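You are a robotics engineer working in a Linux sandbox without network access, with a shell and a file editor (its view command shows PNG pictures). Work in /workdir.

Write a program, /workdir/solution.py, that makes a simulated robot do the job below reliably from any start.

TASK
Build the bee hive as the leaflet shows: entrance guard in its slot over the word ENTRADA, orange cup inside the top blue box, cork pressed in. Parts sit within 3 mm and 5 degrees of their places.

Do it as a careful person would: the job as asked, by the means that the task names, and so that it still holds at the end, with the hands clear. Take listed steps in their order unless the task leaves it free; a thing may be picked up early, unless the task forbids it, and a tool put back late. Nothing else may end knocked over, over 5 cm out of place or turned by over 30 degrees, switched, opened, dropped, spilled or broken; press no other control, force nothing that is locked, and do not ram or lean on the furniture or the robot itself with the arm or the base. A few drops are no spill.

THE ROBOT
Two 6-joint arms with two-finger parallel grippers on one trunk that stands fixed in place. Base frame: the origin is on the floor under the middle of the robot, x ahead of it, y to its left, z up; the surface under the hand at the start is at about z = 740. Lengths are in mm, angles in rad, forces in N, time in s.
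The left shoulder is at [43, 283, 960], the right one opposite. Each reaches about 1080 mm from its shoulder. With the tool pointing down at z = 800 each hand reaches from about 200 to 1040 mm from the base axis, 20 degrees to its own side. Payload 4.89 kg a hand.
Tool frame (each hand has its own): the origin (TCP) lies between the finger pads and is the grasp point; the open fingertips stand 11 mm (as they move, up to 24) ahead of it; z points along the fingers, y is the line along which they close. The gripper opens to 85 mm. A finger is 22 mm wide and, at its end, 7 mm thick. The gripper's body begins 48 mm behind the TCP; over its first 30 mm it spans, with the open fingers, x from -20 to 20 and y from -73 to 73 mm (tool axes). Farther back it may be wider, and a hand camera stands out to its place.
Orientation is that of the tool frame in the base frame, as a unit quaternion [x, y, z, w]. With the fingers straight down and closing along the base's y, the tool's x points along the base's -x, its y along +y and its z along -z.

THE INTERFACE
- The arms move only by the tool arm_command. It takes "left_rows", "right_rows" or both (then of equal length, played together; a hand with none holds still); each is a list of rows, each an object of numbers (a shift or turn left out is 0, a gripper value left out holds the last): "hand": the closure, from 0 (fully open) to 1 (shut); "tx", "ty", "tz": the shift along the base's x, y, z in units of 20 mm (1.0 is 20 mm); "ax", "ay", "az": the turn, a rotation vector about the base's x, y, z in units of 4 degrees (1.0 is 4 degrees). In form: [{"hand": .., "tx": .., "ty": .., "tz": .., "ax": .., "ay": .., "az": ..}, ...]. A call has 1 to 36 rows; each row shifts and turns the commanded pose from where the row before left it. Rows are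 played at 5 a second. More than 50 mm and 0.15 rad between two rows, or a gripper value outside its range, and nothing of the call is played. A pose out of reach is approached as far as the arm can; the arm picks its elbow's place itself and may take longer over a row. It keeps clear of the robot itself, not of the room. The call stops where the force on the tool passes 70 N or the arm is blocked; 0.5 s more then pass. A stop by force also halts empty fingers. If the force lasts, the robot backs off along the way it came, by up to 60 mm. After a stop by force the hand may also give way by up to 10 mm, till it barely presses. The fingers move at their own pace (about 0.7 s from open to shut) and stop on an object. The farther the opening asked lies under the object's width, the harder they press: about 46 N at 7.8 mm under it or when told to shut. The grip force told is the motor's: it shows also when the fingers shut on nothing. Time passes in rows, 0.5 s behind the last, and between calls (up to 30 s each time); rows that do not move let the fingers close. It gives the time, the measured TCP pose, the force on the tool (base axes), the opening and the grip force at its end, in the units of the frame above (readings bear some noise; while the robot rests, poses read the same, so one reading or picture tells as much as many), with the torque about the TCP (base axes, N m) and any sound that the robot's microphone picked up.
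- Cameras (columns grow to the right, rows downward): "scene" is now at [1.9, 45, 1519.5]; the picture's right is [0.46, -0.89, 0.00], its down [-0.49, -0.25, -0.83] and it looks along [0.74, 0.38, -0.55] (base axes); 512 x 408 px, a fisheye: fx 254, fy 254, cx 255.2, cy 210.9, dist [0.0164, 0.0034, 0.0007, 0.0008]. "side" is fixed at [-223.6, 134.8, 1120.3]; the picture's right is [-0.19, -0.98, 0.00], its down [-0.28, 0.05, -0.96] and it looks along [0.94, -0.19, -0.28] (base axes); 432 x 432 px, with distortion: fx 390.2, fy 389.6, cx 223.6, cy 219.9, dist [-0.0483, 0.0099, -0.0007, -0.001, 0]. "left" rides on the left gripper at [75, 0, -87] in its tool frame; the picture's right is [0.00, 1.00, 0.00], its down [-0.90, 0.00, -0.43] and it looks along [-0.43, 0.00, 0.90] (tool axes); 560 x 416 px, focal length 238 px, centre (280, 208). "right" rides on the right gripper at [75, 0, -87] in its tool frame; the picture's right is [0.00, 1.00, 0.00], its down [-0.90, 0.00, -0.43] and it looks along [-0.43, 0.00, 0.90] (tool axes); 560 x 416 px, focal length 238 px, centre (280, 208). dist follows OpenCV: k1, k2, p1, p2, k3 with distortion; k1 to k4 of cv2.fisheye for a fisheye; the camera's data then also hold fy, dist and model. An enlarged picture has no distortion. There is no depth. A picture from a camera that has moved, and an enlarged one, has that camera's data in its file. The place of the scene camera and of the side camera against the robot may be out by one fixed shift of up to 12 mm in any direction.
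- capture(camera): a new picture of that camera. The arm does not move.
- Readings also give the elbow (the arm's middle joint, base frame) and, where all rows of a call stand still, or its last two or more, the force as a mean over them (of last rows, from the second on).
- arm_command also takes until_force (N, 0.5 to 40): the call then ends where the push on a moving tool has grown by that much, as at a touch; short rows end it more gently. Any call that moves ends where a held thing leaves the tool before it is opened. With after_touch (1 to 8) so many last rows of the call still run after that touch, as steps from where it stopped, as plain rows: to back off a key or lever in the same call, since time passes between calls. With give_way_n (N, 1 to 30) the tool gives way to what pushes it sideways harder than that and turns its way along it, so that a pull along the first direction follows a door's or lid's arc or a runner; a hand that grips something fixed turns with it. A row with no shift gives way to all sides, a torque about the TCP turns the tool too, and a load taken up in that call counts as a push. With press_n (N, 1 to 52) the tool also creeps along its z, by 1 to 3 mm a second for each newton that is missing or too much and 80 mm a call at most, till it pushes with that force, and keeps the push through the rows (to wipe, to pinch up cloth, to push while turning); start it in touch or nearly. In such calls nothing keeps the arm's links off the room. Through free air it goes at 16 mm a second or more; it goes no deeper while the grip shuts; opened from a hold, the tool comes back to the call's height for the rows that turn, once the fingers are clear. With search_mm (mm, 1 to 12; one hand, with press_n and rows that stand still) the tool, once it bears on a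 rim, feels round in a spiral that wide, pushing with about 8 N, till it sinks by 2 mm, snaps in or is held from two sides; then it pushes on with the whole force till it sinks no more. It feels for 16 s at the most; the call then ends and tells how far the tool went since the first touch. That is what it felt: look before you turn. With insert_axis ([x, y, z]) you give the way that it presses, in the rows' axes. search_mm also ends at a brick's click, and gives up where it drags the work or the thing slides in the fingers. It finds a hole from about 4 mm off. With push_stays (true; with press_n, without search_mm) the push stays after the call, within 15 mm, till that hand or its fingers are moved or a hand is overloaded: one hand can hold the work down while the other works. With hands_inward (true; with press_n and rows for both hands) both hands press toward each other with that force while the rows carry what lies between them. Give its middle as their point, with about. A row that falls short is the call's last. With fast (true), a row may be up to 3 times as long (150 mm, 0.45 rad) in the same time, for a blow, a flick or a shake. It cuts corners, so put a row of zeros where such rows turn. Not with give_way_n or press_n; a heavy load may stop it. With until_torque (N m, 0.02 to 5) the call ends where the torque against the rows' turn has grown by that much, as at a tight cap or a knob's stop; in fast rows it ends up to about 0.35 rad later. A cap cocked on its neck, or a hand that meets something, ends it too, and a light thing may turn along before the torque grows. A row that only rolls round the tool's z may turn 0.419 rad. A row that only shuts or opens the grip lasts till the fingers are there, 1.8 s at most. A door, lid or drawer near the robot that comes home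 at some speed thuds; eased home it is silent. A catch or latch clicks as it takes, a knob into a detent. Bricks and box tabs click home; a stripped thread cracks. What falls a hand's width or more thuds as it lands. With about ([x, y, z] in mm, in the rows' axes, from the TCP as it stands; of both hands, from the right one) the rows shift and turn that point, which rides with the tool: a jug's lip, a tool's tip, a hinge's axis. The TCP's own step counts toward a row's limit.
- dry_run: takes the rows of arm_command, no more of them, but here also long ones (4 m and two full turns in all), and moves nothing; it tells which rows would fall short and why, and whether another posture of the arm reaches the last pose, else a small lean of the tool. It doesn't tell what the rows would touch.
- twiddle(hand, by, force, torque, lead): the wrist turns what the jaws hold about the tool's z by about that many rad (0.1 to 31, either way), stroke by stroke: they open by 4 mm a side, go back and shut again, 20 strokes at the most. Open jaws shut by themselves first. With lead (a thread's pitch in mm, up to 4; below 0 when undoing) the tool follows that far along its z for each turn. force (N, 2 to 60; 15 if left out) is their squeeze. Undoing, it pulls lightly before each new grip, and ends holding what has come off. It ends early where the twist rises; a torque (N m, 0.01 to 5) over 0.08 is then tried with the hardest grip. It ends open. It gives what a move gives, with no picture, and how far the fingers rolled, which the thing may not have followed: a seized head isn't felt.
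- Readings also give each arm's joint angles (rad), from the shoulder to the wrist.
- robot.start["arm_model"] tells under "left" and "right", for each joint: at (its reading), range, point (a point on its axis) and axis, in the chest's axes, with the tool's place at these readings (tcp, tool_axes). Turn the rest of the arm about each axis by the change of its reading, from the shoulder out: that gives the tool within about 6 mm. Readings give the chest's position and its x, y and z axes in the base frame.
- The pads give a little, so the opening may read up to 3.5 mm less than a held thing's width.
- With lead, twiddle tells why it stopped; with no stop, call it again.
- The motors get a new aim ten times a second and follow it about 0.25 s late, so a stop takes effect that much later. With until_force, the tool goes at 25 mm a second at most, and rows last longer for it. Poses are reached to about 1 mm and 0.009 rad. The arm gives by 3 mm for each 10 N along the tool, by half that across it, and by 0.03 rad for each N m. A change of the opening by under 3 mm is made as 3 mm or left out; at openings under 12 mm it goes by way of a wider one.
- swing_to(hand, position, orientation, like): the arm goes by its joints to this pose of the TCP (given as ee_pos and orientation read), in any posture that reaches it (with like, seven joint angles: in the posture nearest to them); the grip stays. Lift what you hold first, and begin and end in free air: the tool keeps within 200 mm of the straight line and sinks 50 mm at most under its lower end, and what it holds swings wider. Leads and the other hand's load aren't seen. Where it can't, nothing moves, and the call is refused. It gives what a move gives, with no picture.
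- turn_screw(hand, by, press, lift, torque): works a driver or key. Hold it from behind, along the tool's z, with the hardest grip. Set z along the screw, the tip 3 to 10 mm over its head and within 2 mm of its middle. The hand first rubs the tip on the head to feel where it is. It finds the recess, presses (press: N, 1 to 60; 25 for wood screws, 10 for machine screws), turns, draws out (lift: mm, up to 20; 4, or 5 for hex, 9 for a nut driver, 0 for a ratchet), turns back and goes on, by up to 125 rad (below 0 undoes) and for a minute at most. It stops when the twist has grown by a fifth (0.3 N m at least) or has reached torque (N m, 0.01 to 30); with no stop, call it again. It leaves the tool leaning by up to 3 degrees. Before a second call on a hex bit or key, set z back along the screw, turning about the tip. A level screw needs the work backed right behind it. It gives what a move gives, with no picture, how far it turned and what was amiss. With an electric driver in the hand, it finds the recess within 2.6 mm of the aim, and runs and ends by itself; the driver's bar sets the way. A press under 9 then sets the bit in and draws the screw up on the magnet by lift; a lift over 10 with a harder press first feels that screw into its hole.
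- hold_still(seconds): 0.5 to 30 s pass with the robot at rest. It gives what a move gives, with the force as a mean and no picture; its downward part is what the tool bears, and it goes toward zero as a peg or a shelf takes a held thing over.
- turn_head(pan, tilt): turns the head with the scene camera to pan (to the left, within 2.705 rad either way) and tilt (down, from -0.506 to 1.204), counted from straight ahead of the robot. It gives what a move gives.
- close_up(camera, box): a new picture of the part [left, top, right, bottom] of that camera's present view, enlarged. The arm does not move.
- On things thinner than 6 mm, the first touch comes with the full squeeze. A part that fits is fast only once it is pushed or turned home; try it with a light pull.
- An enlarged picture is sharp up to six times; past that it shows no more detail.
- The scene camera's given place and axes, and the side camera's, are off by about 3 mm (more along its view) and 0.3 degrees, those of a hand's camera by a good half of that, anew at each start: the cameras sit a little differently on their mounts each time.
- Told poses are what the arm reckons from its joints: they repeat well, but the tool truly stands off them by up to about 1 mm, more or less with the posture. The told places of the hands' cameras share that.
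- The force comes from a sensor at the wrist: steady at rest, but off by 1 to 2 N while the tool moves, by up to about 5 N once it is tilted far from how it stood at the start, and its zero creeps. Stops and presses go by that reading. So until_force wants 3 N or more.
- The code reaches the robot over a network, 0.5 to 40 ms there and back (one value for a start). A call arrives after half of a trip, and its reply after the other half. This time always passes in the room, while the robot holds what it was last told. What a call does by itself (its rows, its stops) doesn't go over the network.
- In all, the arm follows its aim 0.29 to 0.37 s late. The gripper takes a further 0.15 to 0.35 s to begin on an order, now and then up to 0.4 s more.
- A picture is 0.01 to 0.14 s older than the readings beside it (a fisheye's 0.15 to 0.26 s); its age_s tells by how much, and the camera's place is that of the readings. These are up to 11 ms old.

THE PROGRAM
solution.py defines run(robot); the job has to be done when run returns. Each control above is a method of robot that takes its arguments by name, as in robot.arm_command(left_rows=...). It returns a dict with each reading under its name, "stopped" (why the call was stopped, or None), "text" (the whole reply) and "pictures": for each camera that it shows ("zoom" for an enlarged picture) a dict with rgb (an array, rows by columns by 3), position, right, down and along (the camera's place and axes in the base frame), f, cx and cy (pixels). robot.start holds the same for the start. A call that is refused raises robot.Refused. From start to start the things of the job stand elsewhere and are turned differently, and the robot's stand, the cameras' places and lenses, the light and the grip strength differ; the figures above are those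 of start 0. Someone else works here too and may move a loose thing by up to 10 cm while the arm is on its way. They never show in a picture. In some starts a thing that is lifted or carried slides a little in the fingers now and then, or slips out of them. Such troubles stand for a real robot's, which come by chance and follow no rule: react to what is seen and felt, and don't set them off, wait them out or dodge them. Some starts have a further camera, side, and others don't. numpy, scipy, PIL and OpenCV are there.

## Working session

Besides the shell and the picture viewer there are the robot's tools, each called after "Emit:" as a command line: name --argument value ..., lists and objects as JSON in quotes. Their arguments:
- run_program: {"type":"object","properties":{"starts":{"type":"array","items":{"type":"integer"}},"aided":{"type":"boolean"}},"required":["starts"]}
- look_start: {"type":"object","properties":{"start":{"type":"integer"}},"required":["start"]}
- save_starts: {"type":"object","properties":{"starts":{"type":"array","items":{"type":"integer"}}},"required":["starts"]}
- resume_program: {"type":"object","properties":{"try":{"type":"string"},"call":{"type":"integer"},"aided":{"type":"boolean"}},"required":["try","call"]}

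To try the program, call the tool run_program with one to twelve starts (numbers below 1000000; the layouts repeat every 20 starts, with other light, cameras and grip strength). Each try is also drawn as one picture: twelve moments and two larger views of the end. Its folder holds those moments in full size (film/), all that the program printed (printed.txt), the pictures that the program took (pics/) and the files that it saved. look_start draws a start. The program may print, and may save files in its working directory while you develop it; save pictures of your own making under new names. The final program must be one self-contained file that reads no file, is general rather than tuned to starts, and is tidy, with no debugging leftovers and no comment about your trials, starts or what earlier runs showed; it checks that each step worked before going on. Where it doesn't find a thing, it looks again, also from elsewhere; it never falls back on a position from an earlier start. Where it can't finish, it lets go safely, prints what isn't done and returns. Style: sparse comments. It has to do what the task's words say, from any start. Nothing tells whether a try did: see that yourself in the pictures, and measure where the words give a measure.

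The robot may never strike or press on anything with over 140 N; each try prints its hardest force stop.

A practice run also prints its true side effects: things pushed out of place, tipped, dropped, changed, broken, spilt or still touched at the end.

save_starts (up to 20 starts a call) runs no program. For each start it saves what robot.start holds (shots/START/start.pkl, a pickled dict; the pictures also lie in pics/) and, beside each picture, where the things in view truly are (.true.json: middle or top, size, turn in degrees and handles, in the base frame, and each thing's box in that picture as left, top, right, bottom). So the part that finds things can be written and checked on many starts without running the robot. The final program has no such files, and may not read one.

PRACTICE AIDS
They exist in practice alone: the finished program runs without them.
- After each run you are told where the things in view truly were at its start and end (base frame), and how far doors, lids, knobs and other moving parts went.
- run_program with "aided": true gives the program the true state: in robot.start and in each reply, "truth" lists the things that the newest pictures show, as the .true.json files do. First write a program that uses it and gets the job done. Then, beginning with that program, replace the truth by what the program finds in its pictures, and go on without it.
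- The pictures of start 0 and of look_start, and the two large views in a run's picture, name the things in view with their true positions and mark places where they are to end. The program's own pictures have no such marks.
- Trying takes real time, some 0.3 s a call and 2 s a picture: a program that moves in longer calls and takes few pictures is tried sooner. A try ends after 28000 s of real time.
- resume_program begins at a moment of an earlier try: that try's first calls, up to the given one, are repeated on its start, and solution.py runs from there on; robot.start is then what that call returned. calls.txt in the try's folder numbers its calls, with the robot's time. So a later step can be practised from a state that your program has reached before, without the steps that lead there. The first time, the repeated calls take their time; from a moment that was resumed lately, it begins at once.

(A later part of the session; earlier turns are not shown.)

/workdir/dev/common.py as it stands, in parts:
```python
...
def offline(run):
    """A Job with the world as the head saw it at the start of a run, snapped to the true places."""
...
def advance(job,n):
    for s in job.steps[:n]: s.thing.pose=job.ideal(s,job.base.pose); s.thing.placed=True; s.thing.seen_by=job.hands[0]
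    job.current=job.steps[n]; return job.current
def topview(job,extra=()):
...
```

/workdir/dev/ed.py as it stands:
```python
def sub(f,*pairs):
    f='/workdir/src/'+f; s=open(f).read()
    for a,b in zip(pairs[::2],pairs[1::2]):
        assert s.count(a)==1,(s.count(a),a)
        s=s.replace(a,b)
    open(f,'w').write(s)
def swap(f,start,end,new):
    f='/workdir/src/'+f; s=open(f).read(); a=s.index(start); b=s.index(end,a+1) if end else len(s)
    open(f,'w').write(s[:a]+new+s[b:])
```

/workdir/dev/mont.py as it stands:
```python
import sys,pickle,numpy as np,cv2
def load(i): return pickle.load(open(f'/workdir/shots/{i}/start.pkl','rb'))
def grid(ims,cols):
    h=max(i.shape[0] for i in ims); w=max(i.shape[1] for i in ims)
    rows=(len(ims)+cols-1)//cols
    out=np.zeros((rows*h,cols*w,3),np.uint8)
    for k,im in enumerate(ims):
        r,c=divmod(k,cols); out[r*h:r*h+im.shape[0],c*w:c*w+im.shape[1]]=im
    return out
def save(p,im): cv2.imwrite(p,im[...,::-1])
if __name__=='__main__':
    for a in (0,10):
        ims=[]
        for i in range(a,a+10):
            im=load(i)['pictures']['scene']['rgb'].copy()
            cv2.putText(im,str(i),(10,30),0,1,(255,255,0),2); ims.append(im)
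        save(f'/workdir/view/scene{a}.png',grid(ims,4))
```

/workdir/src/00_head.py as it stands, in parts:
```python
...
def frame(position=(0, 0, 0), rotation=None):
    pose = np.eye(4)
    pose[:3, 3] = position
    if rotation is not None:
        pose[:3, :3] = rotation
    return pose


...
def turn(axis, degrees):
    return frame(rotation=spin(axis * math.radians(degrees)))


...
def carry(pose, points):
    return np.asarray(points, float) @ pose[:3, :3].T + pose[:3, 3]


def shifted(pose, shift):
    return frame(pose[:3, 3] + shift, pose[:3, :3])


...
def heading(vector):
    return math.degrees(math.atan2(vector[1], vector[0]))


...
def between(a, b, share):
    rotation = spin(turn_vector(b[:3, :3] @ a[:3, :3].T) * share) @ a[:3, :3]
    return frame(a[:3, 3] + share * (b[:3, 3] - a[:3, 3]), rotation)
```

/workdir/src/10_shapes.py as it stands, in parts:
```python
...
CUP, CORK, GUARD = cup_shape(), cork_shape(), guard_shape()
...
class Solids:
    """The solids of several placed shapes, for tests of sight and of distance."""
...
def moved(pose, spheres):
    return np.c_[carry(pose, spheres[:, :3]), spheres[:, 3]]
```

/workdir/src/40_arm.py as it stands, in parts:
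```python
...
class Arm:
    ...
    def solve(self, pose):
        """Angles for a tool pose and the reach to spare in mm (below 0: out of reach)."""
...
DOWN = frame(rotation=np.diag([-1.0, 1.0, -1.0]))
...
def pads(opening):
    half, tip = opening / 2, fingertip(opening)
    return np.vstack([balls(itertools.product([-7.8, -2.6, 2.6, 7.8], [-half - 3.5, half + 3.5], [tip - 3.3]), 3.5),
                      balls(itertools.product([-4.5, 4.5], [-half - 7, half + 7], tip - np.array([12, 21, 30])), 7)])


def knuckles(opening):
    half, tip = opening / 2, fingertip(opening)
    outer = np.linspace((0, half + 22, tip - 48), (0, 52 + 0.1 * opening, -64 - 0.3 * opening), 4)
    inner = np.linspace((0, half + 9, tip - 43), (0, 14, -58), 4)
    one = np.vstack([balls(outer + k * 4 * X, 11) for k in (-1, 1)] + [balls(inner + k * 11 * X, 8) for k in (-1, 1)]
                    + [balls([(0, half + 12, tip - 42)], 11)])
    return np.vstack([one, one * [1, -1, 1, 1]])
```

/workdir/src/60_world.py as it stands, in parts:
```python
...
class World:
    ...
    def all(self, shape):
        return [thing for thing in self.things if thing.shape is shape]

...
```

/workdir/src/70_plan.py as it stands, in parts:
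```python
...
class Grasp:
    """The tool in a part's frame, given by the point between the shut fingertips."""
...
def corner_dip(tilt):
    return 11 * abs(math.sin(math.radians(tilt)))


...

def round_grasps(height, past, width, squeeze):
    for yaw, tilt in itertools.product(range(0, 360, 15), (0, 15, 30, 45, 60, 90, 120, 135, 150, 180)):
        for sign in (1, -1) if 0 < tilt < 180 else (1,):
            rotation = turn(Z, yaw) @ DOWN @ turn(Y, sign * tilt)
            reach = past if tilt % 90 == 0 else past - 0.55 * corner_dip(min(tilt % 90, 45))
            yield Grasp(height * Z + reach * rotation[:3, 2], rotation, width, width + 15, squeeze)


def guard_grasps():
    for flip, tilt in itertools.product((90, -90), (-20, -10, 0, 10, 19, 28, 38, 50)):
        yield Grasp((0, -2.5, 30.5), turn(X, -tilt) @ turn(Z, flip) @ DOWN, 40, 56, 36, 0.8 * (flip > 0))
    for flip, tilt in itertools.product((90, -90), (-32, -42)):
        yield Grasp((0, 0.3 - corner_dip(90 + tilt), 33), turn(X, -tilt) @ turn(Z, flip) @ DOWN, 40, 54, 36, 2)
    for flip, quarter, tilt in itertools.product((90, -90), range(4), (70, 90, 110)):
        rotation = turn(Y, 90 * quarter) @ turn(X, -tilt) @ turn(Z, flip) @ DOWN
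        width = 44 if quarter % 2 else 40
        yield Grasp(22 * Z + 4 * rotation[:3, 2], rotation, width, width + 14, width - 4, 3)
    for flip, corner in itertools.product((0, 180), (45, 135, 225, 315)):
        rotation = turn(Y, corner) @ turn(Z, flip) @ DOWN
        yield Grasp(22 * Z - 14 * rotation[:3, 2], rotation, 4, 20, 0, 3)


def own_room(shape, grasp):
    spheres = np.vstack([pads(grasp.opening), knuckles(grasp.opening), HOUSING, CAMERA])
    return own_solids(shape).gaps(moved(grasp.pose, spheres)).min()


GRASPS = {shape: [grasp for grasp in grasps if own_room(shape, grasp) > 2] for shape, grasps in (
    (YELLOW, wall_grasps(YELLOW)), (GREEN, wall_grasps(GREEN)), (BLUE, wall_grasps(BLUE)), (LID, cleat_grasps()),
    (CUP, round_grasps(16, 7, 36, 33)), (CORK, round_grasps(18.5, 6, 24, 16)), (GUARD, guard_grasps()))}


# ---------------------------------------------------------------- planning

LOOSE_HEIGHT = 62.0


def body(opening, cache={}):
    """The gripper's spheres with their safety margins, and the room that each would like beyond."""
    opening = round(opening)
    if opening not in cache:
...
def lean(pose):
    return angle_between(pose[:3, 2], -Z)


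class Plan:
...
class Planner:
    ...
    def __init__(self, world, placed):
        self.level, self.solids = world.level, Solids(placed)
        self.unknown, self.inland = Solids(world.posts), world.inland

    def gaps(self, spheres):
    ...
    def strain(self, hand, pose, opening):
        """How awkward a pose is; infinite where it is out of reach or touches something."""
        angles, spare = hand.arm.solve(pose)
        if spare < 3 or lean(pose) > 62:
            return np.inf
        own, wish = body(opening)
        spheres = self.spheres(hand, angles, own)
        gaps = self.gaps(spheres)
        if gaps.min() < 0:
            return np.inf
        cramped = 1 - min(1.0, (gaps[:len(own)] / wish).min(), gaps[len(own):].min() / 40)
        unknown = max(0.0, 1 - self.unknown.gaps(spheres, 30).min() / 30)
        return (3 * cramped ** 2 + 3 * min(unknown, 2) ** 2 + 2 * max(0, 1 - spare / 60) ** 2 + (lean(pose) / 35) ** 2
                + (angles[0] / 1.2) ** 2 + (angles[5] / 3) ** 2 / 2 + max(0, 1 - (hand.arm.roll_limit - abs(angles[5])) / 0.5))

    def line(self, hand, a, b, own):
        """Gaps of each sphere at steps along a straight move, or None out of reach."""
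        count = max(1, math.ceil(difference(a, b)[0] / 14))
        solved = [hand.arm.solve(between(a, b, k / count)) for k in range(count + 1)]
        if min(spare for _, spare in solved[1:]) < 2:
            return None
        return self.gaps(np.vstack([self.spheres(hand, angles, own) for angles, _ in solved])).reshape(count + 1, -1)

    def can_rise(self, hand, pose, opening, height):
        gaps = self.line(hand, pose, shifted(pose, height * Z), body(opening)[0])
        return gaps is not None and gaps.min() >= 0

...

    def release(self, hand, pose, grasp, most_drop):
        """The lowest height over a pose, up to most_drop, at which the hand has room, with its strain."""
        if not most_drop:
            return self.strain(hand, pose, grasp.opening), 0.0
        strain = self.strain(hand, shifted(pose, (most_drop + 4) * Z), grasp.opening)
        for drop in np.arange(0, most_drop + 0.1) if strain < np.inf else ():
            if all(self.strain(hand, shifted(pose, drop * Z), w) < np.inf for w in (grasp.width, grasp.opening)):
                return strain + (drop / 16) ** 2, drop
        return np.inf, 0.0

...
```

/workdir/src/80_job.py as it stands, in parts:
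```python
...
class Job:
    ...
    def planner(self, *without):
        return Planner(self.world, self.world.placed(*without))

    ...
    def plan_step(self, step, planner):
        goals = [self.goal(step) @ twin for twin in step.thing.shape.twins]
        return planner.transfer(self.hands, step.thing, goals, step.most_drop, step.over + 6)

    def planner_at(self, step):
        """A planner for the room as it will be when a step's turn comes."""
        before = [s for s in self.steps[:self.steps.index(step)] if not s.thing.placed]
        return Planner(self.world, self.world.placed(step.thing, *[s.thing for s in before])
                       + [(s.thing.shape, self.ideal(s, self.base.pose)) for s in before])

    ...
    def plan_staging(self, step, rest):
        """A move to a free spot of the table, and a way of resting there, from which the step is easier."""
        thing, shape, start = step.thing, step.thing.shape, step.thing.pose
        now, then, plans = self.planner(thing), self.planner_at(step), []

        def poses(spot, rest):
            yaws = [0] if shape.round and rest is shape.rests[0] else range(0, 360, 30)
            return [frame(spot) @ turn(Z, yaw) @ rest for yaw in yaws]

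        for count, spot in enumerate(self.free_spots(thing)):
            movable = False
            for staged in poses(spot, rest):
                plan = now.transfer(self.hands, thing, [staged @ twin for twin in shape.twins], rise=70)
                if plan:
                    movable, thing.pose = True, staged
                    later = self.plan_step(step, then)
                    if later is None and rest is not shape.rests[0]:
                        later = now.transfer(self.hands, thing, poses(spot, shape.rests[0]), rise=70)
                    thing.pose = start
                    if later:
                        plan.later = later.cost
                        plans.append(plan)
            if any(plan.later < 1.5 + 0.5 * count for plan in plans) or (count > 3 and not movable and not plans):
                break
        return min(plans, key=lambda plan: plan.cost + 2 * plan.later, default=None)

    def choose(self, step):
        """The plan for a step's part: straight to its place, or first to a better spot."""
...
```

```bash
cd /workdir && cat dev/common.py dev/ed.py dev/slips.py dev/tr.sh && ls runs && ls runs/020*60* | head -20 && nproc && free -m
```

```text
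import sys,glob,pickle,json,time
sys.path.insert(0,'/workdir/dev')
for _f in sorted(glob.glob('/workdir/src/[0-9]*.py')): exec(compile(open(_f).read(),_f,'exec'))
from tri import loadpic
from mont import grid,save
TS={'entrance guard':GUARD,'brood box':YELLOW,'upper brood box':GREEN,'honey super':BLUE,'feeder cup':CUP,'hive lid':LID,'vent cork':CORK,'parts block':BLOCK,'leaflet':LEAFLET}
def true_pose(t):
    s=TS[t['name']]; c=np.array(t['centre']); R=turn(Z,t['yaw'])
    if s is GUARD: return frame(c)@R@turn(X,t['tilt'])@frame((0,8,-22))
    if s is YELLOW: return frame(c)@R@frame((0,4,-26))
    return frame(c)@R@turn(X,t['tilt'])@frame(-s.middle)
def draw(view,fits,others=None):
    im=np.clip(view.image,0,255).astype(np.uint8).copy()
    for f in fits:
        s,P=(f.shape,f.pose) if hasattr(f,'pose') else f
        _,px,_,_,_=view.edges(s,P,others or Solids([]))
        for u in px: cv2.circle(im,tuple(int(a*8) for a in u),7,(0,255,255),-1,cv2.LINE_AA,3)
    return im
def load_views(d):
    out=[]
    for a,b,v,p in pickle.load(open(d+'/views.pkl','rb')):
        P=v['pose']; pic=dict(rgb=v['rgb'],f=v['f'],cx=v['centre'][0]+.5,cy=v['centre'][1]+.5,position=P[:3,3],right=P[:3,0],down=P[:3,1],along=P[:3,2])
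        w=View(pic,spheres=v['spheres']).balance(v['brown']); w.tool=v['tool']; out.append((a,b,w,p))
    return out
def chip(v,shape,p,size=380,text='',rad=None,others=None):
    c=v.project(carry(p,shape.middle)); r=v.scale(carry(p,shape.middle))*(rad or 1.3*shape.radius)
    M=np.array([[2*r/size,0,c[0]-r],[0,2*r/size,c[1]-r]])
    im=cv2.warpAffine(v.rgb,M,(size,size),flags=cv2.INTER_CUBIC|cv2.WARP_INVERSE_MAP)
    for u in v.edges(shape,p,others or Solids([]))[1]:
        cv2.circle(im,tuple(int(k*8) for k in (u-c+r)*size/2/r),8,(255,0,255),-1,cv2.LINE_AA,3)
    cv2.putText(im,text,(3,15),0,.5,(255,255,0),1); return im[...,::-1]
def fit_dims(make,dims,groups,sig=1.0,zfix=None,iters=6):
    """groups: list of (pose,[views],slack6,others)"""
    names=list(dims); x=np.array([dims[k] for k in names],float); x0=x.copy(); poses=[g[0] for g in groups]; tot=np.zeros((len(groups),6))
    for it in range(iters):
        s=make(**dict(zip(names,x))); alts=[make(**dict(zip(names,x+0.02*np.eye(len(x))[i]))) for i in range(len(x))]
        n=len(x)+6*len(groups); H=np.zeros((n,n)); b=np.zeros(n); rs=[]
        for gi,(g,P) in enumerate(zip(groups,poses)):
            for v in g[1]:
                eye=carry(inverse(P),v.eye); pts,tan,tags=s.outline(eye)
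                ok=~Solids([(s,LEVEL)]).hide(pts,eye); W=carry(P,pts); ok&=v.shows(W,g[3])
                px=v.project(W[ok]); nr=unit(v.project(W[ok]+0.1*tan[ok]@P[:3,:3].T)-px)[:,::-1]*[1,-1]
                sc=v.scale(P[:3,3]); wd=max(1.0,sc*(0.8 if it<2 else 0.4))
                off,wt=v.steps_near(px,nr,2*wd+1); tr=wt*np.exp(-(off/wd)**2/2); m=tr.sum(1)+1e-9; r=(tr*off).sum(1)/m; w=m/(m+.25)/max(0.7,.2*sc)**2
                J=np.zeros((ok.sum(),n))
                for i,a in enumerate(alts): J[:,i]=((v.project(carry(P,a.outline(eye)[0][ok]))-px)*nr).sum(1)/0.02
                for i in range(6):
                    D=frame(0.02*np.eye(3)[i]) if i<3 else turn(np.eye(3)[i-3],0.02)
                    J[:,len(x)+6*gi+i]=((v.project(carry(P@D,pts[ok]))-px)*nr).sum(1)/0.02
                H+=(J.T*w)@J; b+=(J.T*w)@r; rs.append(np.sqrt(np.average(r**2,weights=w))/sc)
        pr=np.r_[np.full(len(x),sig),np.concatenate([g[2] for g in groups])]**-2.
        d=np.linalg.solve(H+np.diag(pr),b-pr*np.r_[x-x0,tot.ravel()]); x+=d[:len(x)]; tot+=d[len(x):].reshape(-1,6)
        poses=[P@frame(e[:3],spin(np.radians(e[3:]))) for P,e in zip(poses,d[len(x):].reshape(-1,6))]
    sd=np.sqrt(np.diag(np.linalg.inv(H+np.diag(pr))))
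    print({k:(round(a,2),round(c,2)) for k,a,c in zip(names,x.tolist(),sd.tolist())}); print('rms',np.round(rs,2))
    for P in poses: print(np.round(P[:3,3],2),round(angle_between(P[:3,2],Z),2))
    return make(**dict(zip(names,x))),poses
def shot(s,cam):
    p=loadpic(f'/workdir/shots/{s}/pics/000_{cam}.png'); tr={}
    for c in ('scene','left','right','side'):
        try:
            for t in json.load(open(f'/workdir/shots/{s}/pics/000_{c}.true.json'))['things']:
                if t['name'] in TS: tr[(t['name'],tuple(t['centre']))]=t
        except FileNotFoundError: pass
    tool=camera_pose(p)@inverse(frame((75,0,-87),Rotation.from_matrix(np.c_[[0,1,0],[-.9,0,-.43],[-.43,0,.9]]).as_matrix()))
    v=View(p,spheres=moved(tool,np.vstack([pads(85),knuckles(85),HOUSING[:11]]))); v.tool=tool; v.balance(v.table_colour(np.array([780,0,740.])))
    return v,[(TS[t['name']],true_pose(t)) for t in tr.values()]
SHOTS=[*range(20),*range(100,160)]
def offline(run):
    """A Job with the world as the head saw it at the start of a run, snapped to the true places."""
    import os
    d=glob.glob('/workdir/runs/'+run+'*')[0]; s=int(d.split('start')[1]); log=pickle.load(open(d+'/log.pkl','rb'))
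    class R: start=log[0][2]; Refused=KeyError
    job=Job(R); w=job.world; cache=f'/workdir/view/world{s%20}.pkl'
    if not os.path.exists(cache):
        pics=[r['pictures']['zoom'] for n,k,r in log[:12] if n=='close_up' and k['camera']=='scene'][:3]
        V=[View(p) for p in pics]; b=V[0].table_colour(w.centre); V=[v.balance(b) for v in V]
        for t in w.things: w.find(t,V)
        w.map_table(V)
        truth=shot(s%20,'left')[1]; Y0=next(P for q,P in truth if q is YELLOW)
        w.move_base(shifted(job.base.pose,Y0[:3,3]-w.one(YELLOW).pose[:3,3]))
        job.base.pose=frame(np.r_[job.base.pose[:2,3],740])@turn(Z,heading(job.base.pose[:3,0]))
        for t in w.things:
            c=[P for q,P in truth if q is t.shape]
            if c and t.shape is not LEAFLET: t.pose=min(c,key=lambda P:np.linalg.norm(P[:3,3]-t.pose[:3,3]))
        pickle.dump(([t.pose for t in w.things],[p for _,p in w.posts],w.ground,w.brink),open(cache,'wb'))
    poses,posts,w.ground,w.brink=pickle.load(open(cache,'rb')); w.posts=[(POST,p) for p in posts]
    for t,p in zip(w.things,poses): t.pose=p
    for h in job.hands: h.base=job.base.pose
    job.base.seen_by=job.hands[0]; return job
def advance(job,n):
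    for s in job.steps[:n]: s.thing.pose=job.ideal(s,job.base.pose); s.thing.placed=True; s.thing.seen_by=job.hands[0]
    job.current=job.steps[n]; return job.current
def topview(job,extra=()):
    im=np.full((700,1100,3),255,np.uint8); T=lambda p:(int(600-p[1]*.8),int(1000-p[0]*.8))
    for p in job.world.brink: cv2.circle(im,T(p),1,(150,150,150),-1)
    for _,p in job.world.posts: cv2.circle(im,T(p[:3,3]),3,(0,0,0),-1)
    for s,P in job.world.placed():
        for p in carry(P,s.points): cv2.circle(im,T(p),1,(200,0,0) if not s.small else (0,0,255),-1)
    for p in extra: cv2.circle(im,T(p),3,(0,180,0),-1)
    return im
def sub(f,*pairs):
    f='/workdir/src/'+f; s=open(f).read()
    for a,b in zip(pairs[::2],pairs[1::2]):
        assert s.count(a)==1,(s.count(a),a)
        s=s.replace(a,b)
    open(f,'w').write(s)
def swap(f,start,end,new):
    f='/workdir/src/'+f; s=open(f).read(); a=s.index(start); b=s.index(end,a+1) if end else len(s)
    open(f,'w').write(s[:a]+new+s[b:])
import sys,glob,re,numpy as np
for d in sorted(glob.glob('/workdir/runs/'+sys.argv[1]+'*')):
    out=[]
    for l in open(d+'/trace.txt'):
        m=re.search(r'^(c\d+) .* held (.*?) \[\[.* d(\[.*?\]) w(\[.*?\])',l)
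        if m and (np.linalg.norm(eval(m[3]))>2.5 or np.linalg.norm(eval(m[4]))>4): out.append(f'{m[1]} {m[2]} d{m[3]} w{m[4]}')
        if 'STOP' in l: out.append(l.split()[0]+' '+re.sub(r'stopped in|; the comm.*?(?=\[)|\(.*? hand\)','',l[l.index('STOP'):].strip()))
    g=[float(l.split()[4]) for l in open(d+'/trace.txt') if ' grip ' in l]
    print(d.split('/')[-1],'grip',max(g,default=0),*out,sep='\n    ' if out else ' ')
#!/bin/bash
# tr.sh RUNGLOB [regex]: compact trace
for d in /workdir/runs/$1*; do echo "== $d"; grep -E "${2:-.}" $d/trace.txt | grep -v ' find ' | cut -c1-${3:-200}; done
002_start11
003_start11
004_start11
005_start11
006_start11
007_start11
008_start20
008_start21
008_start22
008_start23
008_start24
008_start25
008_start26
008_start27
008_start28
008_start29
009_start24
010_start24
011_start24
012_start40
012_start41
012_start42
012_start43
013_start40
013_start42
013_start43
013_start45
013_start46
013_start47
014_start45
014_start47
014_start48
014_start49
014_start50
014_start51
018_start45
018_start49
018_start51
018_start52
018_start53
018_start54
018_start55
018_start56
018_start57
018_start58
018_start59
019_start45
019_start49
019_start51
019_start52
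019_start54
019_start55
019_start58
020_start60
020_start61
020_start62
020_start63
020_start64
020_start66
calls.txt
f001.jpg
f002.jpg
f003.jpg
f004.jpg
f005.jpg
f006.jpg
f007.jpg
f008.jpg
f009.jpg
f010.jpg
f011.jpg
f012.jpg
f013.jpg
f014.jpg
f015.jpg
f016.jpg
f017.jpg
f018.jpg
f019.jpg
2
               total        used        free      shared  buff/cache   available
Mem:            3984         330        3692          13         171        3654
Swap:              0           0           0
```

```bash
cd /workdir && for d in runs/01[2-9]_* runs/020_*; do [ -f $d/trace.txt ] && grep -E "STOP.*left the tool|TROUBLE|DROP" $d/trace.txt | sed "s|^|$(basename $d) |" | sed -E 's/stopped in row//; s/; the comm[^[]*//' | cut -c1-170; done
```

```text
012_start41 c168 36s STOP right  15 (right hand): the held thing left the tool[-0.3, 0.7, 1.0] [800.3, -160.7, 968.9] 335.40
013_start40 c201 45s STOP right  5 (right hand): the held thing left the tool[0.4, -0.3, 0.0] [784.4, -185.7, 855.8] 413.50
014_start51 c612 400s STOP right  7 (right hand): the held thing left the tool[0.1, -0.5, 0.8] [734.5, -132.1, 1004.5] 1463.40
018_start57 c48 32s STOP left  4 (left hand): the held thing left the tool[0.2, 0.1, 1.3] [830.2, 135.2, 867.8] 115.50
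018_start57 c48 32s TROUBLE yellow box stopped on the way
018_start57 c234 83s STOP left  6 (left hand): the held thing left the tool[-0.3, -0.2, 0.3] [711.9, 14.8, 1006.5] 489.00
018_start57 c234 83s TROUBLE cork stopped on the way
020_start60 c50 30s DROP yellow box 0.80 [676.83, 44.82, 844.77]
020_start60 c50 30s TROUBLE yellow box let go on purpose
020_start60 c85 47s DROP guard 0.89 [625.52, 78.83, 865.92]
020_start60 c85 47s TROUBLE guard let go on purpose
020_start60 c145 54s DROP green box 1.62 [708.24, -3.69, 868.09]
020_start60 c145 54s TROUBLE green box let go on purpose
020_start60 c153 63s TROUBLE green box the yellow box is not where it was
020_start60 c235 157s TROUBLE yellow box it is nowhere to be seen
020_start60 c313 288s TROUBLE yellow box it is nowhere to be seen
020_start60 c378 404s TROUBLE yellow box it is nowhere to be seen
020_start60 c443 515s TROUBLE yellow box it is nowhere to be seen
020_start61 c104 35s STOP left  6 (left hand): the held thing left the tool[0.4, 0.2, 0.1] [706.8, 246.5, 856.8] 219.80
020_start61 c104 35s TROUBLE guard stopped on the way
020_start61 c176 41s DROP blue box 0.76 [785.06, -191.24, 888.75]
020_start61 c176 41s TROUBLE blue box let go on purpose
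020_start61 c240 44s DROP cup 0.99 [805.06, -145.37, 954.18]
020_start61 c240 44s TROUBLE cup let go on purpose
020_start61 c281 45s STOP right  4 (right hand): the held thing left the tool[-0.6, 0.5, 0.2] [861.7, -342.4, 809.3] 507.90
020_start61 c281 45s TROUBLE lid it did not come up
020_start61 c324 48s DROP cork 1.40 [713.88, -40.1, 982.92]
020_start61 c324 48s TROUBLE cork let go on purpose
020_start62 c90 40s DROP guard 1.58 [738.34, 39.61, 876.31]
020_start62 c90 40s TROUBLE guard let go on purpose
020_start62 c95 43s TROUBLE guard no way to take it
020_start62 c98 45s TROUBLE guard no way to take it
020_start62 c101 48s TROUBLE guard no way to take it
020_start62 c104 50s TROUBLE guard no way to take it
020_start62 c107 52s TROUBLE guard no way to take it
020_start63 c48 30s DROP yellow box 1.66 [835.77, 60.63, 844.51]
020_start63 c48 30s TROUBLE yellow box let go on purpose
020_start63 c106 42s DROP green box -0.43 [910.37, -16.67, 876.16]
020_start63 c106 42s TROUBLE green box let go on purpose
020_start63 c110 48s TROUBLE green box no way to take it
020_start63 c112 49s TROUBLE green box no way to take it
020_start63 c114 49s TROUBLE green box no way to take it
020_start63 c116 49s TROUBLE green box no way to take it
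020_start63 c118 50s TROUBLE green box no way to take it
020_start64 c67 38s TROUBLE guard it could not be taken
020_start64 c89 39s DROP yellow box -0.35 [893.7, -26.2, 841.89]
020_start64 c89 39s TROUBLE yellow box let go on purpose
020_start64 c309 55s DROP lid 1.78 [835.62, -171.78, 974.43]
020_start64 c309 55s TROUBLE lid let go on purpose
020_start66 c48 34s DROP yellow box 1.47 [734.54, -90.18, 844.4]
020_start66 c48 34s TROUBLE yellow box let go on purpose
020_start66 c90 46s DROP guard -0.98 [670.31, -89.38, 860.47]
020_start66 c90 46s TROUBLE guard let go on purpose
020_start66 c231 54s DROP lid 1.29 [734.47, -218.27, 974.92]
020_start66 c231 54s TROUBLE lid let go on purpose
020_start66 c280 57s STOP left  2 (left hand): the held thing left the tool[0.0, 0.0, -0.1] [883.4, 221.4, 851.9] 529.10
020_start66 c280 57s TROUBLE cork stopped on the way
020_start66 c285 64s TROUBLE cork no way to take it
020_start66 c288 72s TROUBLE cork no way to take it
020_start66 c291 80s TROUBLE cork no way to take it
020_start66 c294 88s TROUBLE cork no way to take it
020_start66 c297 96s TROUBLE cork no way to take it
```

```bash
cd /workdir && cp -r src backup/src_020 && grep -v " find " runs/020_start64/trace.txt | sed -n 9,42p | cut -c1-210
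```

```text
c25 28s #8 calibrate right [[836.8, -138.0, 742.5] yaw -90.2 tilt 0.0 e0.89 c0.83 s1.00 m62] d[1.3, 2.8, -0.1] w[0.0, 0.0, 0.1]
c25 28s camera right [0.86, -1.51, 1.7] [0.13, 0.06, 0.02] [835.84, -139.24, 740.2, -90.21] cost 2.86
c28 28s #9 spot guard [[764.2, 235.2, 741.2] yaw 57.5 tilt 38.0 e0.96 c0.96 s1.00 m23] d[-0.3, -3.8, 0.0] w[-0.0, -0.0, -0.1]
c29 28s #10 spot guard [[764.5, 235.2, 740.6] yaw 57.4 tilt 37.9 e0.97 c0.96 s1.00 m40] d[-0.0, -3.7, -0.6] w[-0.0, -0.1, -0.1]
c29 28s #11 spot yellow box [[916.1, 34.5, 739.1] yaw -90.8 tilt 0.0 e0.96 c0.81 s0.86 m71 r24] d[-0.2, -3.2, -0.9] w[0.0, -0.0, -0.0]
c29 28s #12 spot parts block [[885.0, 154.8, 739.8] yaw -90.4 tilt 0.0 e0.94 c0.83 s1.00 m35] d[2.6, -3.8, -0.2] w[-0.0, 0.0, -0.0]
c29 29s #13 spot cup [[705.5, 152.6, 739.8] yaw -0.0 tilt 0.0 e0.93 c0.96 s1.00 m28] d[0.7, -2.9, -0.2] w[-0.0, 0.0, -0.0]
c29 29s plan guard [left cost 11.6 later 2.24671370369411 drop 0.0 place lean 56 cam -122 at [713.0, -450.0, 741.0]] from [765.0, 235.0, 740.0] lean 56
c33 30s #14 spot guard [[764.3, 234.6, 740.4] yaw 58.1 tilt 37.8 e0.87 c0.88 s0.53 m19] d[-0.2, -0.5, 0.0] w[0.0, -0.0, 0.6]
c34 30s #15 spot guard [[764.3, 234.9, 740.4] yaw 57.4 tilt 37.8 e0.96 c0.98 s0.51 m30] d[-0.2, -0.4, 0.0] w[-0.0, -0.0, -0.0]
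c37 31s plan guard [left cost 11.6 later 2.24671370369411 drop 0.0 place lean 56 cam -122 at [713.0, -450.0, 741.0]] from [764.0, 235.0, 740.0] lean 56
c40 31s #16 spot guard [[760.5, 239.0, 741.2] yaw 58.1 tilt 38.0 e0.84 c0.80 s0.44 m13] d[-3.7, 4.2, 0.7] w[0.1, 0.2, 0.6]
c41 32s #17 spot guard [[760.6, 239.2, 741.1] yaw 57.4 tilt 38.0 e0.92 c0.91 s0.44 m21] d[-3.7, 4.3, 0.6] w[0.1, 0.2, 0.0]
c44 33s plan guard [left cost 11.4 later 2.24671370369411 drop 0.0 place lean 56 cam -122 at [713.0, -450.0, 741.0]] from [761.0, 239.0, 741.0] lean 56
c47 33s #18 spot guard [[759.6, 240.4, 740.9] yaw 57.9 tilt 37.9 e0.88 c0.96 s0.51 m19] d[-0.9, 1.2, -0.0] w[-0.0, -0.0, 0.3]
c48 33s #19 spot guard [[759.6, 240.6, 740.8] yaw 57.4 tilt 37.9 e0.97 c0.86 s0.51 m30] d[-1.0, 1.3, -0.1] w[-0.0, -0.0, -0.1]
c51 34s plan guard [left cost 11.4 later 2.24671370369411 drop 0.0 place lean 56 cam -122 at [713.0, -450.0, 741.0]] from [760.0, 241.0, 741.0] lean 56
c54 34s #20 spot guard [[756.9, 244.7, 740.7] yaw 57.2 tilt 37.8 e0.87 c0.87 s0.47 m15] d[-2.7, 4.0, -0.1] w[0.0, 0.0, -0.3]
c55 35s #21 spot guard [[757.0, 245.0, 740.6] yaw 56.5 tilt 37.8 e0.98 c0.93 s0.46 m25] d[-2.7, 4.1, -0.1] w[-0.0, -0.0, -1.0]
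c58 37s plan guard [right cost 10.4 later 2.3194321848279316 drop 0.0 place lean 56 cam 58 at [743.0, -540.0, 741.0]] from [757.0, 245.0, 741.0] lean 56
c63 37s #22 spot guard [[754.7, 248.8, 740.5] yaw 55.8 tilt 37.8 e0.95 c0.91 s1.00 m39] d[-2.3, 3.7, 0.0] w[0.0, 0.0, -0.7]
c64 38s #23 spot guard [[754.8, 249.0, 740.5] yaw 55.8 tilt 37.9 e0.96 c0.94 s1.00 m49] d[-2.2, 3.9, -0.0] w[0.1, 0.1, -0.7]
c67 38s TROUBLE guard it could not be taken
c70 38s #24 spot cup [[705.7, 152.3, 740.0] yaw -0.0 tilt 0.0 e0.96 c0.95 s1.00 m24] d[1.0, -3.1, -0.0] w[0.0, -0.0, -0.0]
c71 38s #25 spot cup [[705.6, 152.5, 739.9] yaw 0.0 tilt 0.0 e0.99 c0.91 s1.00 m40] d[0.9, -2.9, -0.1] w[-0.0, -0.0, 0.0]
c71 38s #26 spot blue box [[717.2, -1.2, 739.4] yaw 9.9 tilt 0.0 e0.97 c0.99 s1.00 m88] d[-3.0, -3.9, -0.6] w[0.0, -0.0, 0.0]
c71 38s #27 spot guard [[752.0, 249.3, 740.2] yaw 56.0 tilt 37.8 e0.86 c0.98 s1.00 m19] d[-3.0, -0.2, -0.0] w[0.0, -0.0, 0.2]
c71 38s plan cup [right cost 1.0 later None drop 0.0 place lean 0 cam -135 at [836.0, -139.0, 894.0]] from [706.0, 153.0, 740.0] lean 0
c74 38s #28 spot cork [[661.8, -166.1, 739.9] yaw 0.0 tilt 0.0 e0.95 c0.99 s1.00 m11] d[1.8, -3.6, -0.1] w[0.0, -0.0, 0.0]
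c75 39s #29 spot cork [[661.9, -166.0, 739.7] yaw 0.0 tilt 0.0 e0.96 c0.98 s1.00 m25] d[1.8, -3.4, -0.3] w[0.0, -0.0, 0.0]
c75 39s #30 spot blue box [[734.2, -283.6, 739.3] yaw 70.8 tilt 0.0 e0.95 c1.00 s1.00 m86] d[-1.8, -2.9, -0.7] w[-0.0, -0.0, -0.4]
c75 39s #31 spot blue box [[718.7, -0.3, 739.3] yaw 9.9 tilt 0.0 e1.00 c1.00 s1.00 m109] d[1.5, 1.0, 0.1] w[0.0, 0.0, -0.0]
c75 39s #32 spot cup [[707.5, 153.9, 739.5] yaw 0.1 tilt 0.0 e0.99 c0.63 s1.00 m33] d[1.8, 1.4, -0.3] w[0.0, -0.0, 0.1]
c75 39s plan cork [right cost 0.9 later None drop 0.0 place lean 0 cam -150 at [836.0, -139.0, 937.0]] from [662.0, -166.0, 740.0] lean 0
```

```bash
cd /workdir && cat > /tmp/e1.py <<'EOF'
exec(open('/workdir/dev/ed.py').read())
swap('70_plan.py','def round_grasps(','def own_room(','''def round_grasps(height, past, width, squeeze):
    for yaw, tilt in itertools.product(range(0, 360, 15), (0, 15, 30, 45, 60, 90, 120, 135, 150, 180)):
        for sign in (1, -1) if 0 < tilt < 180 else (1,):
            rotation = turn(Z, yaw) @ DOWN @ turn(Y, sign * tilt)
            reach = past if tilt % 90 == 0 else past - 0.55 * corner_dip(min(tilt % 90, 45))
            yield Grasp(height * Z + reach * rotation[:3, 2], rotation, width, width + 15, squeeze)


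def lying_grasps(shape, heights, past, width, squeeze):
    """For a round part that lies close to something: near one of its ends, or from end to end."""
    for yaw, sign in itertools.product(range(0, 360, 15), (1, -1)):
        rotation = turn(Z, yaw) @ DOWN @ turn(Y, sign * 90)
        tips = past * rotation[:3, 2]
        for height in heights:
            yield Grasp(height * Z + tips, rotation, width, width + 8, squeeze, 3)
        rotation = rotation @ turn(Z, 90)
        for aside in (-4, 0, 4) if shape is CORK else (0,):
            yield Grasp(shape.middle + tips + aside * rotation[:3, 0], rotation, shape.height - 0.6,
                        shape.height + 9, shape.height - width + squeeze, 3 + abs(aside) / 4)


def guard_grasps():
    for flip, tilt in itertools.product((90, -90), (-20, -10, 0, 10, 19, 28, 38, 50)):
        yield Grasp((0, -2.5, 30.5), turn(X, -tilt) @ turn(Z, flip) @ DOWN, 40, 56, 36, 0.8 * (flip > 0))
    for flip, tilt in itertools.product((90, -90), (-32, -42)):
        yield Grasp((0, 0.3 - corner_dip(90 + tilt), 33), turn(X, -tilt) @ turn(Z, flip) @ DOWN, 40, 54, 36, 2)
    for flip, quarter, tilt in itertools.product((90, -90), range(4), (70, 90, 110)):
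        rotation = turn(Y, 90 * quarter) @ turn(X, -tilt) @ turn(Z, flip) @ DOWN
        width = 44 if quarter % 2 else 40
        yield Grasp(22 * Z + 4 * rotation[:3, 2], rotation, width, width + 14, width - 4, 3)
    for flip, corner in itertools.product((0, 180), (45, 135, 225, 315)):
        rotation = turn(Y, corner) @ turn(Z, flip) @ DOWN
        yield Grasp(22 * Z - 14 * rotation[:3, 2], rotation, 4, 20, 0, 3)


def spout_grasps():
    ways = [(0, tilt) for tilt in (30, 45, 60)] + [(roll, 0) for roll in range(0, 180, 30)]
    for flip, (roll, tilt) in itertools.product((90, -90), ways):
        rotation = turn(Y, roll) @ turn(X, tilt - 90) @ turn(Z, flip) @ DOWN
        dip = corner_dip(tilt)
        yield Grasp((0, -6.6 - dip, 18 - 0.7 * dip), rotation, 11, 21, 6, 2)


''')
sub('70_plan.py','''    (CUP, round_grasps(16, 7, 36, 33)), (CORK, round_grasps(18.5, 6, 24, 16)), (GUARD, guard_grasps()))}''',
'''    (CUP, [*round_grasps(16, 7, 36, 33), *lying_grasps(CUP, (3, 23), 7, 36, 33)]),
    (CORK, [*round_grasps(18.5, 6, 24, 16), *lying_grasps(CORK, (6, 12, 18.5, 25, 31), 6, 24, 16)]),
    (GUARD, [*guard_grasps(), *spout_grasps()]))}''')
sub('70_plan.py','''        self.unknown, self.inland = Solids(world.posts), world.inland
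''','''        self.unknown, self.inland, self.known = Solids(world.posts), world.inland, {}
''','''        angles, spare = hand.arm.solve(pose)
        if spare < 3 or lean(pose) > 62:
            return np.inf
''','''        if lean(pose) > 62:
            return np.inf
        angles, spare = hand.arm.solve(pose)
        if spare < 3:
            return np.inf
''')
swap('70_plan.py','    def can_rise(','    def release(','''    def can_move(self, hand, a, b, opening):
        gaps = self.line(hand, a, b, body(opening)[0])
        return gaps is not None and gaps.min() >= 0

    def way_out(self, hand, shape, pose, tool, opening):
        """Poses that lead the open fingers off a part and over it: straight up, or first back along the fingers."""
        part, fingers = Solids([(shape, pose)]), np.vstack([pads(opening), knuckles(opening)])
        height = max(carry(pose, shape.points)[:, 2].max() + 22, self.level + LOOSE_HEIGHT + 10)
        for back in (0, 12, 24, 40):
            near = tool @ frame(-back * Z)
            over = shifted(near, Z * max(0, height - carry(near, pads(opening)[:, :3])[:, 2].min()))
            passed = np.vstack([moved(between(near, over, share), fingers) for share in np.linspace(0.05, 1, 20)])
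            if (part.gaps(passed, 5).min() > 1.5 and self.can_move(hand, near, over, opening)
                    and (not back or self.can_move(hand, tool, near, opening))):
                return [near] * bool(back) + [over]
        return None

    def holds(self, hands, thing):
        """The hands and grasps that have room at a thing, with their costs."""
        key = thing.pose.tobytes()
        if key not in self.known:
            holds = [(grasp.cost + self.strain(hand, thing.pose @ grasp.pose, grasp.opening), hand, grasp)
                     for hand, grasp in itertools.product(hands, GRASPS[thing.shape])]
            self.known[key] = [hold for hold in holds if hold[0] < np.inf]
        return self.known[key]

    def transfer(self, hands, thing, goals, most_drop=0.0):
        """The best hand, grasp and goal for moving a thing."""
        options, known = [], {}
        for (cost, hand, grasp), goal in itertools.product(self.holds(hands, thing), goals):
            pose = goal @ grasp.pose
            key = hand, grasp.opening, np.rint(pose[:3] * [50, 50, 50, 2] + 0.01).astype(int).tobytes()
            if key not in known:
                known[key] = self.release(hand, pose, grasp, most_drop)
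            if known[key][0] < np.inf:
                options.append(Plan(cost + known[key][0], hand, grasp, goal, known[key][1]))
        for plan in sorted(options, key=lambda p: p.cost)[:200]:
            ends = thing.pose, shifted(plan.goal, plan.drop * Z)
            if all(self.way_out(plan.hand, thing.shape, end, end @ plan.grasp.pose, plan.grasp.opening) for end in ends):
                return plan
        return None

''')
sub('80_job.py','step.most_drop, step.over + 6)','step.most_drop)',
'[staged @ twin for twin in shape.twins], rise=70)','[staged @ twin for twin in shape.twins])',
'poses(spot, shape.rests[0]), rise=70)','poses(spot, shape.rests[0]))')
EOF
python3 /tmp/e1.py
cat > dev/p1.py <<'EOF'
# nominal plans for every layout
exec(open('/workdir/dev/common.py').read())
RUNS={}
for d in sorted(glob.glob('/workdir/runs/0[12]*')):
    import os
    if os.path.exists(d+'/log.pkl') and d.split('/')[-1][:3]>='012': RUNS[int(d.split('start')[1])%20]=d.split('/')[-1]
def show(plan,thing):
    if plan is None: return 'NONE'
    g=plan.grasp
    return f"{plan.hand.name[0]} c{plan.cost:.1f} w{g.width:.0f} lean{lean(thing.pose@g.pose):.0f}/{lean(plan.goal@g.pose):.0f}"+(f" STAGE later {plan.later:.1f}" if plan.later is not None else '')
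if __name__=='__main__':
  print(sorted(RUNS))
  for L in sorted(RUNS):
    if len(sys.argv)>1 and str(L) not in sys.argv[1].split(','): continue
    job=offline(RUNS[L]); out=[]; t0=time.time()
    for n in (1,5,7):
        s=job.steps[n]; job.current=job.steps[0]; out.append('LA '+s.thing.shape.name+' '+show(job.choose(s),s.thing))
    for n in (0,2,3,4,6):
        s=advance(job,n); out.append(s.thing.shape.name[:3]+' '+show(job.choose(s),s.thing))
    print(L,f'{time.time()-t0:.0f}s',' | '.join(out),flush=True)
EOF
python3 dev/p1.py
```

```text
[0, 1, 2, 3, 4, 5, 6, 7, 8, 9, 10, 11, 12, 13, 14, 15, 16, 17, 18, 19]
0 1s LA guard l c1.8 w40 lean19/19 | LA cup l c0.9 w36 lean0/0 | LA cork r c1.1 w24 lean0/0 | yel l c0.2 w17 lean0/0 | gre r c0.3 w17 lean0/0 | blu l c0.3 w17 lean0/0 | blu r c0.2 w17 lean0/0 | lid r c0.3 w16 lean0/0
1 1s LA guard l c2.3 w40 lean28/10 | LA cup r c0.5 w36 lean15/15 STAGE later 0.8 | LA cork l c1.8 w24 lean15/15 | yel l c0.1 w17 lean0/0 | gre r c0.2 w17 lean0/0 | blu r c0.2 w17 lean0/0 | blu l c0.2 w17 lean0/0 | lid r c0.2 w16 lean0/0
2 4s LA guard l c12.3 w40 lean28/28 STAGE later 2.3 | LA cup l c0.9 w36 lean0/0 | LA cork l c1.1 w24 lean0/0 | yel l c0.1 w17 lean0/0 | gre r c0.1 w17 lean0/0 | blu l c0.1 w17 lean0/0 | blu r c0.1 w17 lean0/0 | lid r c0.1 w16 lean0/0
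3 1s LA guard l c2.5 w40 lean28/10 | LA cup l c0.9 w36 lean0/0 | LA cork l c1.4 w24 lean0/0 | yel l c0.1 w17 lean0/0 | gre r c0.9 w17 lean0/0 | blu r c0.4 w17 lean0/0 | blu l c0.1 w17 lean0/0 | lid r c0.6 w16 lean10/10
4 1s LA guard l c6.9 w40 lean32/32 STAGE later 2.7 | LA cup r c1.0 w36 lean0/0 | LA cork r c0.9 w24 lean0/0 | yel l c0.7 w17 lean12/12 | gre r c0.1 w17 lean0/0 | blu r c0.0 w17 lean0/0 | blu r c0.3 w17 lean0/0 | lid r c0.2 w16 lean0/0
5 1s LA guard l c2.3 w40 lean19/19 | LA cup l c0.8 w36 lean0/0 | LA cork r c0.7 w24 lean15/15 STAGE later 1.1 | yel l c0.1 w17 lean0/0 | gre r c0.2 w17 lean0/0 | blu r c0.1 w17 lean0/0 | blu l c0.1 w17 lean0/0 | lid r c0.2 w16 lean0/0
6 1s LA guard l c2.4 w40 lean19/19 | LA cup l c0.9 w36 lean0/0 | LA cork l c1.2 w24 lean0/0 | yel l c0.2 w17 lean0/0 | gre r c0.0 w17 lean0/0 | blu l c0.2 w17 lean0/0 | blu r c0.2 w17 lean0/0 | lid r c0.1 w16 lean0/0
7 1s LA guard l c2.4 w40 lean19/19 | LA cup l c0.8 w36 lean0/0 | LA cork l c1.0 w24 lean0/0 | yel l c0.4 w17 lean0/0 | gre r c0.1 w17 lean0/0 | blu r c0.4 w17 lean0/0 | blu l c0.4 w17 lean0/0 | lid r c0.1 w16 lean0/0
8 1s LA guard l c2.3 w40 lean28/10 | LA cup l c0.8 w36 lean0/0 | LA cork l c1.0 w24 lean0/0 | yel l c0.1 w17 lean0/0 | gre r c0.1 w17 lean0/0 | blu r c0.3 w17 lean0/0 | blu l c0.2 w17 lean0/0 | lid r c0.1 w16 lean0/0
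9 1s LA guard l c2.4 w40 lean28/10 | LA cup l c0.8 w36 lean0/0 | LA cork l c1.0 w24 lean0/0 | yel l c0.1 w17 lean0/0 | gre r c0.1 w17 lean0/0 | blu r c0.1 w17 lean0/0 | blu l c0.3 w17 lean0/0 | lid r c0.1 w16 lean0/0
10 5s LA guard l c0.4 w40 lean12/12 STAGE later 2.4 | LA cup l c0.8 w36 lean0/0 | LA cork l c1.0 w24 lean0/0 | yel l c0.1 w17 lean0/0 | gre r c0.1 w17 lean0/0 | blu r c0.1 w17 lean0/0 | blu l c0.1 w17 lean0/0 | lid r c0.1 w16 lean0/0
11 4s LA guard r c0.9 w40 lean10/10 STAGE later 2.3 | LA cup l c0.8 w36 lean0/0 | LA cork r c1.6 w24 lean0/0 | yel l c0.2 w17 lean0/0 | gre r c0.2 w17 lean0/0 | blu r c0.2 w17 lean0/0 | blu l c0.1 w17 lean0/0 | lid r c0.1 w16 lean0/0
12 1s LA guard l c2.5 w40 lean19/19 | LA cup l c0.8 w36 lean0/0 | LA cork l c2.6 w24 lean15/15 | yel l c0.1 w17 lean0/0 | gre r c0.1 w17 lean0/0 | blu r c0.3 w17 lean0/0 | blu l c0.2 w17 lean0/0 | lid r c0.1 w16 lean0/0
13 1s LA guard l c2.4 w40 lean28/10 | LA cup r c1.8 w36 lean0/0 | LA cork l c1.0 w24 lean0/0 | yel l c0.1 w17 lean0/0 | gre r c0.1 w17 lean0/0 | blu l c0.1 w17 lean0/0 | blu r c0.1 w17 lean0/0 | lid r c0.1 w16 lean0/0
14 3s LA guard r c1.5 w40 lean19/19 STAGE later 2.2 | LA cup l c1.1 w36 lean0/0 | LA cork l c1.6 w24 lean15/15 | yel l c0.3 w17 lean0/0 | gre r c0.0 w17 lean0/0 | blu r c0.0 w17 lean0/0 | blu l c0.1 w17 lean0/0 | lid r c0.1 w16 lean0/0
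15 1s LA guard l c2.2 w40 lean19/19 | LA cup l c1.0 w36 lean0/0 | LA cork l c1.0 w24 lean0/0 | yel l c0.2 w17 lean0/0 | gre r c0.1 w17 lean0/0 | blu r c0.2 w17 lean0/0 | blu l c0.0 w17 lean0/0 | lid r c0.2 w16 lean0/0
16 3s LA guard l c0.3 w40 lean12/12 STAGE later 2.3 | LA cup l c0.9 w36 lean0/0 | LA cork r c1.1 w24 lean0/0 | yel l c0.2 w17 lean0/0 | gre r c0.0 w17 lean0/0 | blu l c0.2 w17 lean0/0 | blu r c0.0 w17 lean0/0 | lid r c0.1 w16 lean0/0
17 1s LA guard l c2.5 w40 lean28/10 | LA cup l c0.8 w36 lean0/0 | LA cork l c1.6 w24 lean15/15 | yel l c0.1 w17 lean0/0 | gre r c0.2 w17 lean0/0 | blu l c0.1 w17 lean0/0 | blu r c0.2 w17 lean0/0 | lid r c0.1 w16 lean0/0
18 1s LA guard l c3.1 w40 lean28/10 | LA cup r c0.8 w36 lean0/0 | LA cork l c3.8 w24 lean45/45 STAGE later 1.2 | yel l c0.2 w17 lean0/0 | gre r c0.0 w17 lean0/0 | blu r c0.2 w17 lean0/0 | blu r c0.0 w17 lean0/0 | lid r c0.1 w16 lean0/0
19 21s LA guard l c2.7 w40 lean38/0 | LA cup r c1.4 w36 lean0/0 | LA cork l c2.1 w24 lean0/0 STAGE later 6.1 | yel r c0.4 w17 lean0/0 | gre r c0.0 w17 lean0/0 | blu r c0.1 w17 lean0/0 | blu r c0.3 w17 lean0/0 | lid r c0.2 w16 lean0/0
```

```bash
cd /workdir && cat > /tmp/v.py <<'EOF'
__name__='x'
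exec(open('/workdir/dev/p1.py').read())
ims=[]
for L,n in ((2,1),(4,1),(19,7),(18,7)):
    job=offline(RUNS[L]); s=job.steps[n]; job.current=job.steps[0]; t=s.thing
    pl=job.planner(t); H=sorted(pl.holds(job.hands,t),key=lambda h:h[0])
    print(L,t.shape.name,np.round(t.pose[:3,3]),'yaw',round(heading(t.pose[:3,0])),[(round(c,1),h.name[0],g.width,round(lean(t.pose@g.pose))) for c,h,g in H[:8]])
    print('  direct',show(job.plan_step(s,job.planner_at(s)),t))
    p=job.choose(s); print('  ',show(p,t),np.round(p.goal[:3,3]),round(heading(p.goal[:3,0])), 'pick strain',pl.strain(p.hand,t.pose@p.grasp.pose,p.grasp.opening),'put',pl.strain(p.hand,p.goal@p.grasp.pose,p.grasp.opening))
    ims.append(topview(job,[p.goal[:3,3]])[130:620,150:1050])
cv2.imwrite('view/a.png',np.vstack([np.hstack(ims[:2]),np.hstack(ims[2:])]))
EOF
python3 /tmp/v.py
```

```text
2 guard [919.  38. 741.] yaw -162 [(np.float64(11.7), 'l', 40, 28), (np.float64(11.8), 'l', 40, 38), (np.float64(12.6), 'l', 40, 19), (np.float64(12.9), 'l', 40, 10), (np.float64(12.9), 'l', 40, 28), (np.float64(13.2), 'l', 40, 19), (np.float64(13.5), 'l', 40, 10), (np.float64(14.1), 'l', 40, 38)]
  direct l c16.6 w40 lean19/19
   l c12.3 w40 lean28/28 STAGE later 2.3 [667. 371. 741.] -60 pick strain 10.872136209513888 put 0.6515776717185428
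4 guard [764. 235. 741.] yaw 58 [(np.float64(0.0), 'l', 40, 0), (np.float64(0.1), 'l', 40, 10), (np.float64(0.1), 'l', 40, 12), (np.float64(0.3), 'l', 40, 19), (np.float64(0.8), 'l', 40, 28), (np.float64(1.6), 'l', 40, 0), (np.float64(1.6), 'l', 40, 12), (np.float64(1.7), 'l', 40, 10)]
  direct l c9.0 w4 lean56/45
   l c6.9 w40 lean32/32 STAGE later 2.7 [ 633. -438.  741.] 30 pick strain 0.8507782290450671 put 3.019224423180538
19 cork [856. 103. 752.] yaw 3 [(np.float64(1.0), 'l', 24, 30), (np.float64(1.4), 'l', 24, 30), (np.float64(2.1), 'l', 24, 0), (np.float64(2.2), 'l', 24, 0), (np.float64(2.6), 'l', 24, 45), (np.float64(3.2), 'l', 24, 0), (np.float64(3.3), 'l', 24, 0), (np.float64(3.4), 'l', 24, 0)]
  direct NONE
   l c2.1 w24 lean0/0 STAGE later 6.1 [622. 266. 752.] 90 pick strain 2.059960143293245 put 0.0008721930159887511
18 cork [842. 216. 752.] yaw -178 [(np.float64(0.1), 'l', 24, 0), (np.float64(0.2), 'l', 24, 0), (np.float64(0.9), 'l', 24, 30), (np.float64(0.9), 'l', 24, 30), (np.float64(0.9), 'l', 24, 30), (np.float64(1.0), 'l', 24, 30), (np.float64(2.1), 'l', 24, 45), (np.float64(2.5), 'l', 24, 45)]
  direct l c6.3 w24 lean45/45
   l c3.8 w24 lean45/45 STAGE later 1.2 [632. 215. 740.] 75 pick strain 2.0711813144422324 put 1.777674184067043
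```

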